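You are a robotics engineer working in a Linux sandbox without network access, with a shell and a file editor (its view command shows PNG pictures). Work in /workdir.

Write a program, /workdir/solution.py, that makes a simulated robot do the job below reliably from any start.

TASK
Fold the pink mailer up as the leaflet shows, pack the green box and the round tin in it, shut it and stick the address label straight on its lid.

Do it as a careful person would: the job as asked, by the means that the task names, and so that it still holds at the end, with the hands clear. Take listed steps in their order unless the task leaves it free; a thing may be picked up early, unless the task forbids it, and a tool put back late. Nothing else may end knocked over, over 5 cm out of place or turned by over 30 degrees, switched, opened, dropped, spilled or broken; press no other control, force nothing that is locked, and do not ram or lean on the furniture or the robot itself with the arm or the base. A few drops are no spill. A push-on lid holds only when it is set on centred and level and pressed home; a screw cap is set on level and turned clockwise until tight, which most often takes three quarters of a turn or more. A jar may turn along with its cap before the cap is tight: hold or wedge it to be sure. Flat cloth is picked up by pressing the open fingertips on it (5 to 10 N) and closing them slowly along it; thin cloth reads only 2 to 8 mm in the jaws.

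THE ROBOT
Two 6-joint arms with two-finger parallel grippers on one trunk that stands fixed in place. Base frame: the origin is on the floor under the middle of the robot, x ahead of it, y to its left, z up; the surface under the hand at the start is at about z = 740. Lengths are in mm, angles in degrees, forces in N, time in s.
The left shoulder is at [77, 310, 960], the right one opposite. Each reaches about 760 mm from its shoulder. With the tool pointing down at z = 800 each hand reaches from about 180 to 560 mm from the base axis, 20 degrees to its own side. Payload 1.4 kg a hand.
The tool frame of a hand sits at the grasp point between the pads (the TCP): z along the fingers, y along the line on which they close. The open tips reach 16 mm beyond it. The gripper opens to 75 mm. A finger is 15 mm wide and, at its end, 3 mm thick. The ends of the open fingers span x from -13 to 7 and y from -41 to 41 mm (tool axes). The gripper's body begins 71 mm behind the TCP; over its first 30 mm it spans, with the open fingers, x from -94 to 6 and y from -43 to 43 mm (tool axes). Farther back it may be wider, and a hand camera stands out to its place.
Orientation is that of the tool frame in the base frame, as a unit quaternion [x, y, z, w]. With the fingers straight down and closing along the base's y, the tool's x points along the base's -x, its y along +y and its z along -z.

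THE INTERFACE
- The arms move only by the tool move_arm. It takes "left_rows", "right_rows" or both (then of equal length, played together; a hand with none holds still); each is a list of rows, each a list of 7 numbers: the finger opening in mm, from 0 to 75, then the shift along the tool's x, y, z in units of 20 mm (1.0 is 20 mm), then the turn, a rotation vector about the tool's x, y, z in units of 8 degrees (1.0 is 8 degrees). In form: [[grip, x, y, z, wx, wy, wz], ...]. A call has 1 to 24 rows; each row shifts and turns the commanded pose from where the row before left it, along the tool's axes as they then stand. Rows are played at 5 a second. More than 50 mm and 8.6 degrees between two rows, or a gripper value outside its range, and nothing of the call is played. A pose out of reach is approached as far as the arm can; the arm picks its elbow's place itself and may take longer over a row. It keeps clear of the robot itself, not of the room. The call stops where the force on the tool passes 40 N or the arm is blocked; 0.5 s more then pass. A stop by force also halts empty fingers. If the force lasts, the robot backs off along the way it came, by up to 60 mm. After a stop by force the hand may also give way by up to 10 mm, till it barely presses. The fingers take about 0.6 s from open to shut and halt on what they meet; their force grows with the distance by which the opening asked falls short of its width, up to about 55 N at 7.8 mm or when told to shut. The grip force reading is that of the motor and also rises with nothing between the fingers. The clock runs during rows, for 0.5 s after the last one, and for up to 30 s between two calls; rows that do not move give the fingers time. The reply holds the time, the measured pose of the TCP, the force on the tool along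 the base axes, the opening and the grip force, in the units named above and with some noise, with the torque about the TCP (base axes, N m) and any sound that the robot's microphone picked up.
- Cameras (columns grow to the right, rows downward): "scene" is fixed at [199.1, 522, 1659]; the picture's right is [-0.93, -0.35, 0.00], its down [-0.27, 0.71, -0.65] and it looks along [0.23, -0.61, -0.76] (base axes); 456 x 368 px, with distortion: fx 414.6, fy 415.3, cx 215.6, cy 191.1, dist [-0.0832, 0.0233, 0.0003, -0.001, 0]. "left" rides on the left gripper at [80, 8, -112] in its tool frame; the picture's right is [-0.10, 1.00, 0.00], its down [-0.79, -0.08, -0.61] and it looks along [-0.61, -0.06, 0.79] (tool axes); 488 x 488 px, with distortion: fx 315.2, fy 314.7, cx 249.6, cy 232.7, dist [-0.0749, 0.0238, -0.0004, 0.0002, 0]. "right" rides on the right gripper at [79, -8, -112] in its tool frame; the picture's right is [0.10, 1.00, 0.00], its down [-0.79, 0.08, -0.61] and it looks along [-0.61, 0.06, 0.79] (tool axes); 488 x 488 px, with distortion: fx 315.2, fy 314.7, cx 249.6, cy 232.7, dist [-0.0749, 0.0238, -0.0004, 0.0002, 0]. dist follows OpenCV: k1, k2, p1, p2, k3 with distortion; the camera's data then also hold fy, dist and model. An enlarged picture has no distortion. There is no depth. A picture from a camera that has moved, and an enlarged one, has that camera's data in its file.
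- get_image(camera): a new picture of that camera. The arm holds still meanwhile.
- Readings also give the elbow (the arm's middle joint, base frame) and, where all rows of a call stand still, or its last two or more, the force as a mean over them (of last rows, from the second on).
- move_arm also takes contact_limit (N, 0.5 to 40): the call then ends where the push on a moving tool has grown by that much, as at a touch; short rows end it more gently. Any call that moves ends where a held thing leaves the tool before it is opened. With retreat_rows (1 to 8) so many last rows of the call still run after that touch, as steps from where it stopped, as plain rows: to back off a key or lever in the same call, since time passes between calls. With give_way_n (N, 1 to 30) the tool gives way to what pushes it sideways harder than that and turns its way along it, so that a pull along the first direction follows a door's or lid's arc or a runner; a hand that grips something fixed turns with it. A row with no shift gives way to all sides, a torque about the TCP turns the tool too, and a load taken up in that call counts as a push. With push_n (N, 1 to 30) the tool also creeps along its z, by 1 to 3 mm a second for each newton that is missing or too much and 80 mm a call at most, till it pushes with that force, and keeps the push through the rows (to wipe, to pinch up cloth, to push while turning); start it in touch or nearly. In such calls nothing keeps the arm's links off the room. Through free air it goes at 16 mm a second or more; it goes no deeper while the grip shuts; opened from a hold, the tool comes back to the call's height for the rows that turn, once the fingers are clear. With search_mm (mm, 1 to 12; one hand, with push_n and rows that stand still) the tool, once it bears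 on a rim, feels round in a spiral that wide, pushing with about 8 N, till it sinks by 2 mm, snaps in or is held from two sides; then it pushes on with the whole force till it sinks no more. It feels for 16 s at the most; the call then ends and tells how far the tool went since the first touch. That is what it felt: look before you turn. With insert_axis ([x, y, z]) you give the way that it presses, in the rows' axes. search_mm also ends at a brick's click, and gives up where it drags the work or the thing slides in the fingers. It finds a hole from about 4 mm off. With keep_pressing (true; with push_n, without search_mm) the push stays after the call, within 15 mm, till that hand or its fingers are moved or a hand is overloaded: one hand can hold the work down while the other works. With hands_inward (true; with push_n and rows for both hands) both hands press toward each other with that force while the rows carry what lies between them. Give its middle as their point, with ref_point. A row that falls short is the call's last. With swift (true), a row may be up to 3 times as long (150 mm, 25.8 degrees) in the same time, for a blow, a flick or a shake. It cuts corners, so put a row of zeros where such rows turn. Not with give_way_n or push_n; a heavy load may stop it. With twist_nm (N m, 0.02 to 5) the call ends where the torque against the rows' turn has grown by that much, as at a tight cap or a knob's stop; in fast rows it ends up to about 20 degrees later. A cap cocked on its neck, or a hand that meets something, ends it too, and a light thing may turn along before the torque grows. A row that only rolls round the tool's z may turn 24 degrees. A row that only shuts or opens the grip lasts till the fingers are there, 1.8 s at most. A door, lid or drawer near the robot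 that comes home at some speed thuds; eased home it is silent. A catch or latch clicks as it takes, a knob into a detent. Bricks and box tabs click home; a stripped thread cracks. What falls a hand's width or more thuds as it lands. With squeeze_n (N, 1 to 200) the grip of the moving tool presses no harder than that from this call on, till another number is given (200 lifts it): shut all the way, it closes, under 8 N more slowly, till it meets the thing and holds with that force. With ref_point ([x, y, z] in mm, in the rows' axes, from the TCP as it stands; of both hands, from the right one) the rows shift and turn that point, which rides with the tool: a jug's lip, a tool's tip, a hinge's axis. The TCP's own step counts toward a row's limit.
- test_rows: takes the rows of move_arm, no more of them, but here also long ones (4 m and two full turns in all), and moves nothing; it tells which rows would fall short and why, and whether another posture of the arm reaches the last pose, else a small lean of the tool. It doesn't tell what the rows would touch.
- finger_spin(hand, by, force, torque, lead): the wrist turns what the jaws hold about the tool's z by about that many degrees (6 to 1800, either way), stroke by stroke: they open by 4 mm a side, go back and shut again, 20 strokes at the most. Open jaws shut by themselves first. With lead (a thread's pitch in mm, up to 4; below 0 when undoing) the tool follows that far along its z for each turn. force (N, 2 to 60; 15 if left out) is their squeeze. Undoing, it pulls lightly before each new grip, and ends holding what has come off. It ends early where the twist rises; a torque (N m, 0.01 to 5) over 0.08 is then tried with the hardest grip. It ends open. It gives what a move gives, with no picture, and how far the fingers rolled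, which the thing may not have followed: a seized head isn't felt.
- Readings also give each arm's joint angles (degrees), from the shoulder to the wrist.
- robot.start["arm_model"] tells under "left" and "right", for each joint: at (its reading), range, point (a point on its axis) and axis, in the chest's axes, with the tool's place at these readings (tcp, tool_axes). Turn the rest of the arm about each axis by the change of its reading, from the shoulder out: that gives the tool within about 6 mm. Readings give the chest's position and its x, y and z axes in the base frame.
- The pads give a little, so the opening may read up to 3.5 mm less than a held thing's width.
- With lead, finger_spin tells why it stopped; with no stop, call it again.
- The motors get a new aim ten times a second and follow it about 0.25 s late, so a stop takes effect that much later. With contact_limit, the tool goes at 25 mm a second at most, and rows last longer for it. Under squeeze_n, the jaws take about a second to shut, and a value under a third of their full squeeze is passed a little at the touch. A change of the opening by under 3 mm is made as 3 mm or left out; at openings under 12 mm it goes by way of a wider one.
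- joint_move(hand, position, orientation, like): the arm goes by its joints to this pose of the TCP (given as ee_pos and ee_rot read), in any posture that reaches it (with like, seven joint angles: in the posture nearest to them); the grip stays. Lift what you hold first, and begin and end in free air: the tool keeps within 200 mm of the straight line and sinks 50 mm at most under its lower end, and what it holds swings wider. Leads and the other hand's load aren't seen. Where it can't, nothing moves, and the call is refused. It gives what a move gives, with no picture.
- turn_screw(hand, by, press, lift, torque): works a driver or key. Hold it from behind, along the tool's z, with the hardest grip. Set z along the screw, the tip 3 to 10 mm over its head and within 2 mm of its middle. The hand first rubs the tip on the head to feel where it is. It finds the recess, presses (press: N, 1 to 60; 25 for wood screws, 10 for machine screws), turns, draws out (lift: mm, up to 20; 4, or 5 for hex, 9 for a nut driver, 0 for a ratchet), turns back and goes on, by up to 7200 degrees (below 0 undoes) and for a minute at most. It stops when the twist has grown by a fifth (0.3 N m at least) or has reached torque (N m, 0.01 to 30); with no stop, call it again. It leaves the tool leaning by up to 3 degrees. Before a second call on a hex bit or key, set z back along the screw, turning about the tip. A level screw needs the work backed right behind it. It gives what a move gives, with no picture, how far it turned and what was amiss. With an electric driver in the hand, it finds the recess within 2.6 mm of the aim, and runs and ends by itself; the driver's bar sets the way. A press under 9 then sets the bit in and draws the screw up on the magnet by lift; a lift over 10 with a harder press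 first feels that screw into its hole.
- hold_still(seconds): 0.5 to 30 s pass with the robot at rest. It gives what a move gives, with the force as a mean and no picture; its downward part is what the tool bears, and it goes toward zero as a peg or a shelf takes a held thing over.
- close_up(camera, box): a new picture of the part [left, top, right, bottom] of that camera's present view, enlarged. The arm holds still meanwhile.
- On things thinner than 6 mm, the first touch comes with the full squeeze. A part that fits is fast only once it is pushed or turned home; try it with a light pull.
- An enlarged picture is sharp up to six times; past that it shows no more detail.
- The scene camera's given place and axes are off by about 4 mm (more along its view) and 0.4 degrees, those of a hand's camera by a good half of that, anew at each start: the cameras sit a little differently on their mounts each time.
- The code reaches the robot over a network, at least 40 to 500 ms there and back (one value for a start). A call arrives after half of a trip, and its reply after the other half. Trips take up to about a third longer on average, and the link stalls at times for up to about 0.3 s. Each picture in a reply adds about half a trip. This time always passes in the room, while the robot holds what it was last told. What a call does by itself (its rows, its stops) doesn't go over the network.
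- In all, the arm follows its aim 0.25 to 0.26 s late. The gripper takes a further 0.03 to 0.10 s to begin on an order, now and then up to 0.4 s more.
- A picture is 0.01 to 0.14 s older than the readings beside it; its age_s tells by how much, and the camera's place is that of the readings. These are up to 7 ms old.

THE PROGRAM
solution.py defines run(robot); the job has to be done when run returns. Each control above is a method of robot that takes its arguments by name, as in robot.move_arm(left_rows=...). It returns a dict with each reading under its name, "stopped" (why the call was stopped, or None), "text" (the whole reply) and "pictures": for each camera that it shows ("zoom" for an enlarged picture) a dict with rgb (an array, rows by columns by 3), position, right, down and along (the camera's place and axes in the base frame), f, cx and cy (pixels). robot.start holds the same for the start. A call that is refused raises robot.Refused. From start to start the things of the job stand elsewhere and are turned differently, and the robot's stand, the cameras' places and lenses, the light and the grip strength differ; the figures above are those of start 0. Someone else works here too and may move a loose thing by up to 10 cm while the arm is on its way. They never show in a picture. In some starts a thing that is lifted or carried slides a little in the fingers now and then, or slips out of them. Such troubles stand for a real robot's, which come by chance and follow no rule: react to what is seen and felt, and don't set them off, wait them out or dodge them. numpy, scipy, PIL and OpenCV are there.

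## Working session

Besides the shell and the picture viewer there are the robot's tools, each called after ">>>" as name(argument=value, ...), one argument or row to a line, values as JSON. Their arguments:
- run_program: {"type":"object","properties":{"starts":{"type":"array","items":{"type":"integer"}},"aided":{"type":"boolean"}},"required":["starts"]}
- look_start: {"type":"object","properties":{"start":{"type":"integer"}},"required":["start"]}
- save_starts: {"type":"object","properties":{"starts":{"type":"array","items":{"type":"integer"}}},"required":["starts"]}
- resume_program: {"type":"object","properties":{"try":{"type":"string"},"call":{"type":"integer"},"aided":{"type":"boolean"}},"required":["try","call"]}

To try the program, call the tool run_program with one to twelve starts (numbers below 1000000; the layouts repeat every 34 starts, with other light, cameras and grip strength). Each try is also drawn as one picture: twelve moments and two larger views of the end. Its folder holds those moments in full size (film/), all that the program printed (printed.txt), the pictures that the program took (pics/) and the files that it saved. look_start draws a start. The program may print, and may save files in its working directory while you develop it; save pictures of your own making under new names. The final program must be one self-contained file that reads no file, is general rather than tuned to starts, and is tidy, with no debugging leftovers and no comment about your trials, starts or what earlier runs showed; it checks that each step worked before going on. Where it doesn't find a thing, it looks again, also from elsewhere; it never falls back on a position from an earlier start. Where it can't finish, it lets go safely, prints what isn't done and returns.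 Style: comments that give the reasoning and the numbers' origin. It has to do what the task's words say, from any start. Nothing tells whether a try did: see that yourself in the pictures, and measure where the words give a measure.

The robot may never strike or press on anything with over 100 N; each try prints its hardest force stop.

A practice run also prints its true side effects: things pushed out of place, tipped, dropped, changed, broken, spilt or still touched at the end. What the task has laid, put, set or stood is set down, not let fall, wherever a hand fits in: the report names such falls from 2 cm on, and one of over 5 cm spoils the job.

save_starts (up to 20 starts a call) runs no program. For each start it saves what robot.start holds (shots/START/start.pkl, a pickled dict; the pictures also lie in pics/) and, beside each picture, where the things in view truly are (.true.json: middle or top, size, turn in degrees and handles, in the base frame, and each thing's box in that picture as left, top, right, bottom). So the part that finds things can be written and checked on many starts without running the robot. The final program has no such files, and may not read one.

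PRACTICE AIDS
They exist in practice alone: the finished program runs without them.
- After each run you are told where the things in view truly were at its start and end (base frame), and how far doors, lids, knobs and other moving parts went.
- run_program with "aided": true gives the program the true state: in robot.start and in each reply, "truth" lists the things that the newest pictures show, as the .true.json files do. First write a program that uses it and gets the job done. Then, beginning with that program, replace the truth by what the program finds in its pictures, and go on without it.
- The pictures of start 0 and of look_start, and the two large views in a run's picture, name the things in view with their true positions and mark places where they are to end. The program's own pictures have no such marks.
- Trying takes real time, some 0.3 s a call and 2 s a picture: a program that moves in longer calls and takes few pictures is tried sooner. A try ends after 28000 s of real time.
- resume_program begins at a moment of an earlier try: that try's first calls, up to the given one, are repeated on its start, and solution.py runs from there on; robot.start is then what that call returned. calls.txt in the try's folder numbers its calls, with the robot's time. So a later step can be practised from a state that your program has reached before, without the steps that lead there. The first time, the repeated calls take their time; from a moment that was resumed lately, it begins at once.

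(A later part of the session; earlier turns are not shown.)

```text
truly, parts that move: pink mailer right front ear turns from 90 (shut) to 0 (open) degrees: -0 at the start, -0 to 7.9 on the way, 1.1 at the end; pink mailer right outer wall turns from 90 (shut) to 0 (open) degrees: -0 at the start, -1.6 to 8.6 on the way, 0.7 at the end; pink mailer right wall top turns from 90 (shut) to 0 (open) degrees: 0 at the start, -0.4 to 1.4 on the way, -0.4 at the end; pink mailer right inner wall turns from 90 (shut) to 0 (open) degrees: 0 at the start, 0 to 1.4 on the way, 0.3 at the end; pink mailer front wall turns from 90 (shut) to 0 (open) degrees: 0 at the start, 0 to 9.9 on the way, 9.9 at the end; pink mailer right back ear turns from 90 (shut) to 0 (open) degrees: 0 at the start, -10.2 to 14.8 on the way, -1.5 at the end; pink mailer left inner wall turns from 90 (shut) to 0 (open) degrees: 0 at the start, 0 to 0 on the way, -0 at the end; pink mailer left wall top turns from 90 (shut) to 0 (open) degrees: 0 at the start, 0 to 0 on the way, -0 at the end
raising the back wall: the blank's edge slips out of the jaws
raising the front wall: stopped in row 11 (right hand): the arm was blocked (hand on something outside); the commanded pose is now the measured one
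raising the front wall: stopped in row 11 (right hand): the arm was blocked (hand on something outside); the commanded pose is now the measured one
raising the front wall: stopped in row 11 (right hand): the arm was blocked (hand on something outside); the commanded pose is now the measured one
FAILED raising the front wall

start 264: the program ran to its end; ended at 710 s after 439 calls; force stops 0; side effects: none; picture: runs/101_start264/film.png
truly, at the start (base frame, mm): pink mailer middle [415.0, 54.0, 741.0], turned -52.0 degrees; green box middle [658.0, 353.0, 749.0], turned 125.0 degrees; pink mailer inside top [418.0, 56.0, 743.0], turned -52.0 degrees; round tin middle [374.0, 332.0, 748.0], turned 124.0 degrees; address label middle [570.0, -231.0, 815.0], turned -69.0 degrees; pink mailer left inner wall middle [304.0, 197.0, 741.0], turned to 0.0 degrees (shut 90.0, open 0.0); pink mailer left wall top middle [323.0, 172.0, 741.0], turned to 0.0 degrees (shut 90.0, open 0.0); pink mailer left outer wall middle [343.0, 147.0, 741.0], turned to -0.0 degrees (shut 90.0, open 0.0); pink mailer left back ear middle [413.0, 190.0, 741.0], turned to 0.0 degrees (shut 90.0, open 0.0); pink mailer front wall middle [350.0, 3.0, 741.0], turned to 0.0 degrees (shut 90.0, open 0.0); pink mailer left front ear middle [284.0, 90.0, 741.0], turned to -0.0 degrees (shut 90.0, open 0.0); pink mailer right front ear middle [417.0, -82.0, 741.0], turned to -0.0 degrees (shut 90.0, open 0.0); pink mailer left lid wing middle [485.0, 232.0, 741.0], turned to 0.0 degrees (shut 90.0, open 0.0); pink mailer back wall middle [481.0, 105.0, 741.0], turned to -0.0 degrees (shut 90.0, open 0.0); pink mailer right outer wall middle [487.0, -39.0, 741.0], turned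 to -0.0 degrees (shut 90.0, open 0.0); pink mailer lid middle [545.0, 154.0, 741.0], turned to -0.0 degrees (shut 90.0, open 0.0)
truly, at the end (base frame, mm): address label middle [289.0, 18.0, 800.0], turned -99.0 degrees; pink mailer left wall top middle [301.0, 104.0, 800.0], turned to 83.0 degrees (shut 90.0, open 0.0); pink mailer right wall top middle [273.0, -64.0, 800.0], turned to 82.1 degrees (shut 90.0, open 0.0); pink mailer left lid wing middle [300.0, 96.0, 776.0], turned to 89.9 degrees (shut 90.0, open 0.0); pink mailer left outer wall middle [301.0, 107.0, 771.0], turned to 89.6 degrees (shut 90.0, open 0.0); pink mailer left inner wall middle [300.0, 100.0, 772.0], turned to 96.2 degrees (shut 90.0, open 0.0); pink mailer right outer wall middle [272.0, -67.0, 771.0], turned to 89.6 degrees (shut 90.0, open 0.0); pink mailer right inner wall middle [274.0, -60.0, 772.0], turned to 97.1 degrees (shut 90.0, open 0.0); pink mailer lid middle [287.0, 20.0, 797.0], turned to 91.2 degrees (shut 90.0, open 0.0); pink mailer back wall middle [340.0, 11.0, 771.0], turned to 91.3 degrees (shut 90.0, open 0.0); pink mailer tuck flap middle [236.0, 28.0, 769.0], turned to 88.4 degrees (shut 90.0, open 0.0); pink mailer front wall middle [233.0, 29.0, 770.0], turned to 89.1 degrees (shut 90.0, open 0.0); label feeder middle [610.0, -216.0, 777.0], turned -69.0 degrees; earth block middle [530.0, 458.0, 760.0], turned -90.0 degrees; yellow bead middle [454.0, -610.0, 749.0], turned 90.0 degrees; teal bead middle [500.0, -610.0, 751.0], turned 90.0 degrees
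truly, parts that move: pink mailer left inner wall turns from 90 (shut) to 0 (open) degrees: 0 at the start, -2.2 to 108 on the way, 96.2 at the end; pink mailer left wall top turns from 90 (shut) to 0 (open) degrees: 0 at the start, -0.1 to 99 on the way, 83 at the end; pink mailer left outer wall turns from 90 (shut) to 0 (open) degrees: -0 at the start, -0.5 to 90.5 on the way, 89.6 at the end; pink mailer left back ear turns from 90 (shut) to 0 (open) degrees: 0 at the start, -1.6 to 154.8 on the way, 89.5 at the end; pink mailer front wall turns from 90 (shut) to 0 (open) degrees: 0 at the start, 0 to 152.3 on the way, 89.1 at the end; pink mailer left front ear turns from 90 (shut) to 0 (open) degrees: -0 at the start, -48.4 to 154.4 on the way, 89.5 at the end; pink mailer right front ear turns from 90 (shut) to 0 (open) degrees: -0 at the start, -48.4 to 153.7 on the way, 89.5 at the end; pink mailer left lid wing turns from 90 (shut) to 0 (open) degrees: 0 at the start, 0 to 155 on the way, 89.9 at the end

start 269: the program ran to its end; ended at 396 s after 240 calls; force stops 0; side effects: none; picture: runs/101_start269/film.png
truly, at the start (base frame, mm): pink mailer middle [222.0, 97.0, 741.0], turned -88.0 degrees; green box middle [359.0, 336.0, 749.0], turned 109.0 degrees; pink mailer inside top [226.0, 97.0, 743.0], turned -88.0 degrees; round tin middle [505.0, 323.0, 748.0], turned -96.0 degrees; address label middle [429.0, -215.0, 815.0], turned -70.0 degrees; pink mailer right back ear middle [307.0, -8.0, 741.0], turned to 0.0 degrees (shut 90.0, open 0.0); pink mailer right outer wall middle [226.0, -20.0, 741.0], turned to -0.0 degrees (shut 90.0, open 0.0); pink mailer right wall top middle [227.0, -53.0, 741.0], turned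 to 0.0 degrees (shut 90.0, open 0.0); pink mailer back wall middle [305.0, 100.0, 741.0], turned to -0.0 degrees (shut 90.0, open 0.0); pink mailer right inner wall middle [228.0, -84.0, 741.0], turned to 0.0 degrees (shut 90.0, open 0.0); pink mailer right lid wing middle [390.0, 5.0, 741.0], turned to 0.0 degrees (shut 90.0, open 0.0); pink mailer right front ear middle [144.0, -14.0, 741.0], turned to -0.0 degrees (shut 90.0, open 0.0); pink mailer left back ear middle [299.0, 209.0, 741.0], turned to 0.0 degrees (shut 90.0, open 0.0); pink mailer left inner wall middle [215.0, 279.0, 741.0], turned to 0.0 degrees (shut 90.0, open 0.0); pink mailer left lid wing middle [383.0, 201.0, 741.0], turned to 0.0 degrees (shut 90.0, open 0.0); pink mailer lid middle [386.0, 103.0, 741.0], turned to -0.0 degrees (shut 90.0, open 0.0)
truly, at the end (base frame, mm): pink mailer middle [351.0, 146.0, 741.0], turned -103.0 degrees; green box middle [259.0, 376.0, 749.0], turned 112.0 degrees; pink mailer inside top [355.0, 145.0, 743.0], turned -103.0 degrees; round tin middle [505.0, 323.0, 748.0], turned -96.0 degrees; address label middle [429.0, -215.0, 815.0], turned -70.0 degrees; pink mailer right inner wall middle [310.0, -31.0, 742.0], turned to 0.4 degrees (shut 90.0, open 0.0); pink mailer right wall top middle [317.0, 0.0, 742.0], turned to -0.4 degrees (shut 90.0, open 0.0); pink mailer right front ear middle [262.0, 58.0, 769.0], turned to -30.3 degrees (shut 90.0, open 0.0); pink mailer right lid wing middle [421.0, 29.0, 845.0], turned to -1.4 degrees (shut 90.0, open 0.0); pink mailer left front ear middle [340.0, 236.0, 770.0], turned to 88.4 degrees (shut 90.0, open 0.0); pink mailer left lid wing middle [461.0, 221.0, 847.0], turned to 12.6 degrees (shut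 90.0, open 0.0); pink mailer right outer wall middle [324.0, 31.0, 742.0], turned to 0.2 degrees (shut 90.0, open 0.0); pink mailer right back ear middle [373.0, 55.0, 776.0], turned to 92.1 degrees (shut 90.0, open 0.0); pink mailer front wall middle [297.0, 158.0, 770.0], turned to 88.4 degrees (shut 90.0, open 0.0); pink mailer tuck flap middle [471.0, 118.0, 917.0], turned to 0.9 degrees (shut 90.0, open 0.0); pink mailer left back ear middle [411.0, 220.0, 776.0], turned to 88.2 degrees (shut 90.0, open 0.0)
truly, parts that move: pink mailer right back ear turns from 90 (shut) to 0 (open) degrees: 0 at the start, -8.6 to 156.3 on the way, 92.1 at the end; pink mailer right outer wall turns from 90 (shut) to 0 (open) degrees: -0 at the start, -2.8 to 9.5 on the way, 0.2 at the end; pink mailer right wall top turns from 90 (shut) to 0 (open) degrees: 0 at the start, -0.5 to 1.4 on the way, -0.4 at the end; pink mailer back wall turns from 90 (shut) to 0 (open) degrees: -0 at the start, -0 to 86.3 on the way, 69.3 at the end; pink mailer right inner wall turns from 90 (shut) to 0 (open) degrees: 0 at the start, 0 to 2.2 on the way, 0.4 at the end; pink mailer right lid wing turns from 90 (shut) to 0 (open) degrees: 0 at the start, -1.5 to 0.2 on the way, -1.4 at the end; pink mailer right front ear turns from 90 (shut) to 0 (open) degrees: -0 at the start, -59.4 to 8.8 on the way, -30.3 at the end; pink mailer left back ear turns from 90 (shut) to 0 (open) degrees: 0 at the start, -1.5 to 150.2 on the way, 88.2 at the end
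folding the right ears in: the green box is nowhere to be seen
folding the right ears in: out of reach, approached as far as the arm can: row 2 (row 2: the arm would meet the robot's body; short by 21.0 mm and 0.0 degrees)
folding the right ears in: out of reach, approached as far as the arm can: row 2 (row 2: the arm would meet the robot's body; short by 13.0 mm and 0.0 degrees)
FAILED folding the right ears in

start 243: the program ran to its end; ended at 459 s after 252 calls; force stops 1, the hardest at 42 N; side effects: none; picture: runs/101_start243/film.png
truly, at the start (base frame, mm): pink mailer middle [338.0, -79.0, 741.0], turned -88.0 degrees; green box middle [502.0, 187.0, 749.0], turned -137.0 degrees; pink mailer inside top [342.0, -79.0, 743.0], turned -88.0 degrees; round tin middle [325.0, 218.0, 748.0], turned -100.0 degrees; address label middle [443.0, -295.0, 815.0], turned -103.0 degrees; pink mailer front wall middle [255.0, -82.0, 741.0], turned to 0.0 degrees (shut 90.0, open 0.0); pink mailer right outer wall middle [342.0, -197.0, 741.0], turned to -0.0 degrees (shut 90.0, open 0.0); pink mailer right front ear middle [260.0, -191.0, 741.0], turned to -0.0 degrees (shut 90.0, open 0.0); pink mailer right wall top middle [343.0, -229.0, 741.0], turned to 0.0 degrees (shut 90.0, open 0.0); pink mailer back wall middle [421.0, -76.0, 741.0], turned to -0.0 degrees (shut 90.0, open 0.0); pink mailer left inner wall middle [331.0, 102.0, 741.0], turned to 0.0 degrees (shut 90.0, open 0.0); pink mailer left wall top middle [332.0, 70.0, 741.0], turned to 0.0 degrees (shut 90.0, open 0.0); pink mailer left front ear middle [252.0, 26.0, 741.0], turned to -0.0 degrees (shut 90.0, open 0.0); pink mailer right back ear middle [423.0,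 -185.0, 741.0], turned to 0.0 degrees (shut 90.0, open 0.0); pink mailer left outer wall middle [333.0, 38.0, 741.0], turned to -0.0 degrees (shut 90.0, open 0.0); pink mailer right inner wall middle [344.0, -261.0, 741.0], turned to 0.0 degrees (shut 90.0, open 0.0)
truly, at the end (base frame, mm): pink mailer middle [350.0, -41.0, 794.0], turned -114.0 degrees; green box middle [502.0, 187.0, 749.0], turned -137.0 degrees; pink mailer inside top [352.0, -42.0, 790.0], turned -114.0 degrees; round tin middle [325.0, 218.0, 748.0], turned -100.0 degrees; address label middle [443.0, -295.0, 815.0], turned -103.0 degrees; pink mailer right inner wall middle [361.0, -197.0, 815.0], turned to 12.7 degrees (shut 90.0, open 0.0); pink mailer right wall top middle [340.0, -176.0, 807.0], turned to 8.6 degrees (shut 90.0, open 0.0); pink mailer right outer wall middle [326.0, -148.0, 800.0], turned to 50.5 degrees (shut 90.0, open 0.0); pink mailer right front ear middle [332.0, -128.0, 833.0], turned to 85.4 degrees (shut 90.0, open 0.0); label feeder middle [485.0, -305.0, 777.0], turned -103.0 degrees; pink mailer left front ear middle [403.0, 28.0, 833.0], turned to 90.2 degrees (shut 90.0, open 0.0); pink mailer right lid wing middle [424.0, -182.0, 743.0], turned to 2.5 degrees (shut 90.0, open 0.0); pink mailer left inner wall middle [427.0, 123.0, 794.0], turned to 0.5 degrees (shut 90.0, open 0.0); pink mailer left wall top middle [412.0, 95.0, 794.0], turned to 0.7 degrees (shut 90.0, open 0.0); pink mailer left outer wall middle [399.0, 66.0, 794.0], turned to 1.1 degrees (shut 90.0, open 0.0); pink mailer front wall middle [361.0, -46.0, 856.0], turned to 84.7 degrees (shut 90.0, open 0.0)
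truly, parts that move: pink mailer front wall turns from 90 (shut) to 0 (open) degrees: 0 at the start, 0 to 146.9 on the way, 84.7 at the end; pink mailer right outer wall turns from 90 (shut) to 0 (open) degrees: -0 at the start, -2.7 to 90.4 on the way, 50.5 at the end; pink mailer right front ear turns from 90 (shut) to 0 (open) degrees: -0 at the start, -27.9 to 154.1 on the way, 85.4 at the end; pink mailer right wall top turns from 90 (shut) to 0 (open) degrees: 0 at the start, -0.5 to 9.3 on the way, 8.6 at the end; pink mailer back wall turns from 90 (shut) to 0 (open) degrees: -0 at the start, -0.7 to 88.2 on the way, 74.2 at the end; pink mailer left inner wall turns from 90 (shut) to 0 (open) degrees: 0 at the start, 0 to 0.5 on the way, 0.5 at the end; pink mailer left wall top turns from 90 (shut) to 0 (open) degrees: 0 at the start, 0 to 0.7 on the way, 0.7 at the end; pink mailer left front ear turns from 90 (shut) to 0 (open) degrees: -0 at the start, -27.9 to 154 on the way, 90.2 at the end
rolling the right wall: stopped in row 7 (right hand): the force on the tool passed its limit at 42 N (the readings are from after the stop); the commanded pose is now the measured one
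FAILED the mailer cannot be made out

start 252: the program ran to its end; ended at 736 s after 459 calls; force stops 1, the hardest at 40 N; side effects: none; picture: runs/101_start252/film.png
truly, at the start (base frame, mm): pink mailer middle [321.0, -39.0, 741.0], turned -86.0 degrees; green box middle [361.0, 203.0, 749.0], turned -12.0 degrees; pink mailer inside top [325.0, -39.0, 743.0], turned -86.0 degrees; round tin middle [466.0, 218.0, 748.0], turned 32.0 degrees; address label middle [453.0, -302.0, 815.0], turned -99.0 degrees; pink mailer left inner wall middle [307.0, 142.0, 741.0], turned to 0.0 degrees (shut 90.0, open 0.0); pink mailer left wall top middle [309.0, 110.0, 741.0], turned to 0.0 degrees (shut 90.0, open 0.0); pink mailer left outer wall middle [312.0, 78.0, 741.0], turned to -0.0 degrees (shut 90.0, open 0.0); pink mailer left front ear middle [231.0, 63.0, 741.0], turned to -0.0 degrees (shut 90.0, open 0.0); pink mailer left back ear middle [394.0, 75.0, 741.0], turned to 0.0 degrees (shut 90.0, open 0.0); pink mailer right outer wall middle [330.0, -156.0, 741.0], turned to -0.0 degrees (shut 90.0, open 0.0); pink mailer right wall top middle [332.0, -189.0, 741.0], turned to 0.0 degrees (shut 90.0, open 0.0); pink mailer right front ear middle [248.0, -154.0, 741.0], turned to -0.0 degrees (shut 90.0, open 0.0); pink mailer right back ear middle [410.0, -141.0, 741.0], turned to 0.0 degrees (shut 90.0, open 0.0); pink mailer front wall middle [238.0, -45.0, 741.0], turned to 0.0 degrees (shut 90.0, open 0.0); pink mailer back wall middle [404.0, -33.0, 741.0], turned to -0.0 degrees (shut 90.0, open 0.0)
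truly, at the end (base frame, mm): address label middle [292.0, 32.0, 800.0], turned -109.0 degrees; pink mailer left wall top middle [316.0, 114.0, 800.0], turned to 81.7 degrees (shut 90.0, open 0.0); pink mailer left lid wing middle [314.0, 106.0, 776.0], turned to 90.2 degrees (shut 90.0, open 0.0); pink mailer right wall top middle [263.0, -48.0, 800.0], turned to 80.3 degrees (shut 90.0, open 0.0); pink mailer left outer wall middle [317.0, 117.0, 771.0], turned to 89.6 degrees (shut 90.0, open 0.0); pink mailer left inner wall middle [315.0, 110.0, 772.0], turned to 97.5 degrees (shut 90.0, open 0.0); pink mailer lid middle [290.0, 33.0, 797.0], turned to 91.2 degrees (shut 90.0, open 0.0); pink mailer right outer wall middle [262.0, -51.0, 771.0], turned to 89.6 degrees (shut 90.0, open 0.0); pink mailer right inner wall middle [264.0, -44.0, 772.0], turned to 98.9 degrees (shut 90.0, open 0.0); pink mailer back wall middle [340.0, 16.0, 771.0], turned to 91.3 degrees (shut 90.0, open 0.0); label feeder middle [496.0, -309.0, 777.0], turned -99.0 degrees; pink mailer tuck flap middle [241.0, 49.0, 769.0], turned to 88.4 degrees (shut 90.0, open 0.0); pink mailer front wall middle [238.0, 50.0, 770.0], turned to 89.1 degrees (shut 90.0, open 0.0); earth block middle [480.0, 358.0, 760.0], turned -90.0 degrees; blue lead middle [365.0, 428.0, 743.0]; stylus stand middle [480.0, 460.0, 797.0], turned -90.0 degrees
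truly, parts that move: pink mailer left inner wall turns from 90 (shut) to 0 (open) degrees: 0 at the start, -6.3 to 111.5 on the way, 97.5 at the end; pink mailer left wall top turns from 90 (shut) to 0 (open) degrees: 0 at the start, 0 to 99.2 on the way, 81.7 at the end; pink mailer left outer wall turns from 90 (shut) to 0 (open) degrees: -0 at the start, -0.4 to 90.4 on the way, 89.6 at the end; pink mailer left front ear turns from 90 (shut) to 0 (open) degrees: -0 at the start, -30 to 157.1 on the way, 89.5 at the end; pink mailer left back ear turns from 90 (shut) to 0 (open) degrees: 0 at the start, -8 to 147.6 on the way, 89.5 at the end; pink mailer right outer wall turns from 90 (shut) to 0 (open) degrees: -0 at the start, -4 to 90.5 on the way, 89.6 at the end; pink mailer right wall top turns from 90 (shut) to 0 (open) degrees: 0 at the start, -1 to 99 on the way, 80.3 at the end; pink mailer right front ear turns from 90 (shut) to 0 (open) degrees: -0 at the start, -30 to 156.2 on the way, 89.5 at the end
rolling the right wall: out of reach, approached as far as the arm can: row 3 (row 3: the arm would meet the robot's body; short by 5.0 mm and 1.0 degrees)
rolling the left wall: stopped in row 2 (left hand): the force on the tool passed its limit at 40 N (the readings are from after the stop); the commanded pose is now the measured one
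```

```bash
cd /workdir; ls src; wc src/*.py; ls runs | tail -20; cat tmp/lg.sh; cat mk.sh
```

```text
a_core.py
b_shape.py
c_model.py
d_see.py
e_hands.py
f_calibrate.py
g_bench.py
h_ways.py
i_worker.py
j_planner.py
k_job.py
z_dev.py
   213   1264   8874 src/a_core.py
    70    537   3439 src/b_shape.py
   144   1019   7641 src/c_model.py
   212   1639  12569 src/d_see.py
   154    878   7762 src/e_hands.py
    27    243   1795 src/f_calibrate.py
   119    885   6834 src/g_bench.py
   177   1755  10430 src/h_ways.py
   169   1168   9620 src/i_worker.py
   103    776   6076 src/j_planner.py
   715   3993  35587 src/k_job.py
   195   1585  13852 src/z_dev.py
  2298  15742 124479 total
098_start207
098_start209
098_start213
098_start218
098_start221
098_start232
099_start218
100_start218
101_start240
101_start243
101_start247
101_start248
101_start252
101_start253
101_start257
101_start264
101_start265
101_start268
101_start269
101_start271
#!/bin/bash
# usage: lg.sh run fromRegex toRegex
cd /workdir; for d in runs/$1; do echo "== $d"; sed -n "/${2:-SURVEY}/,/${3:-ZZZZ}/p" $d/log.txt | grep -av 'travel/travel\|SURVEY' | sed -E 's/^(#[0-9]+) [0-9.]+ [a-z_]+\//\1 /; s/^(#[0-9]+) [0-9.]+ /\1 /; s/ \?[A-Za-z,]*//; s/([0-9])\.([] ])/\1\2/g; s/ [LR][a-z]*=-?[0-2] / /g; s/ [LR][a-z]*=-?[0-2] / /g; s/ [LR][a-z]*=-?[0-2]$//; s/ +/ /g; s/\[ /[/g; s/-0([] ])/0\1/g; s/the right //; s/\(the readings.*//' | cut -c1-${W:-150}; done
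#!/bin/bash
# usage: mk.sh < experiment   : solution.py = src + dev aids + experiment
cd /workdir; cat > tmp/exp.py; cat src/[a-y]_*.py src/z_dev.py tmp/exp.py > solution.py; python3 -m py_compile solution.py
```

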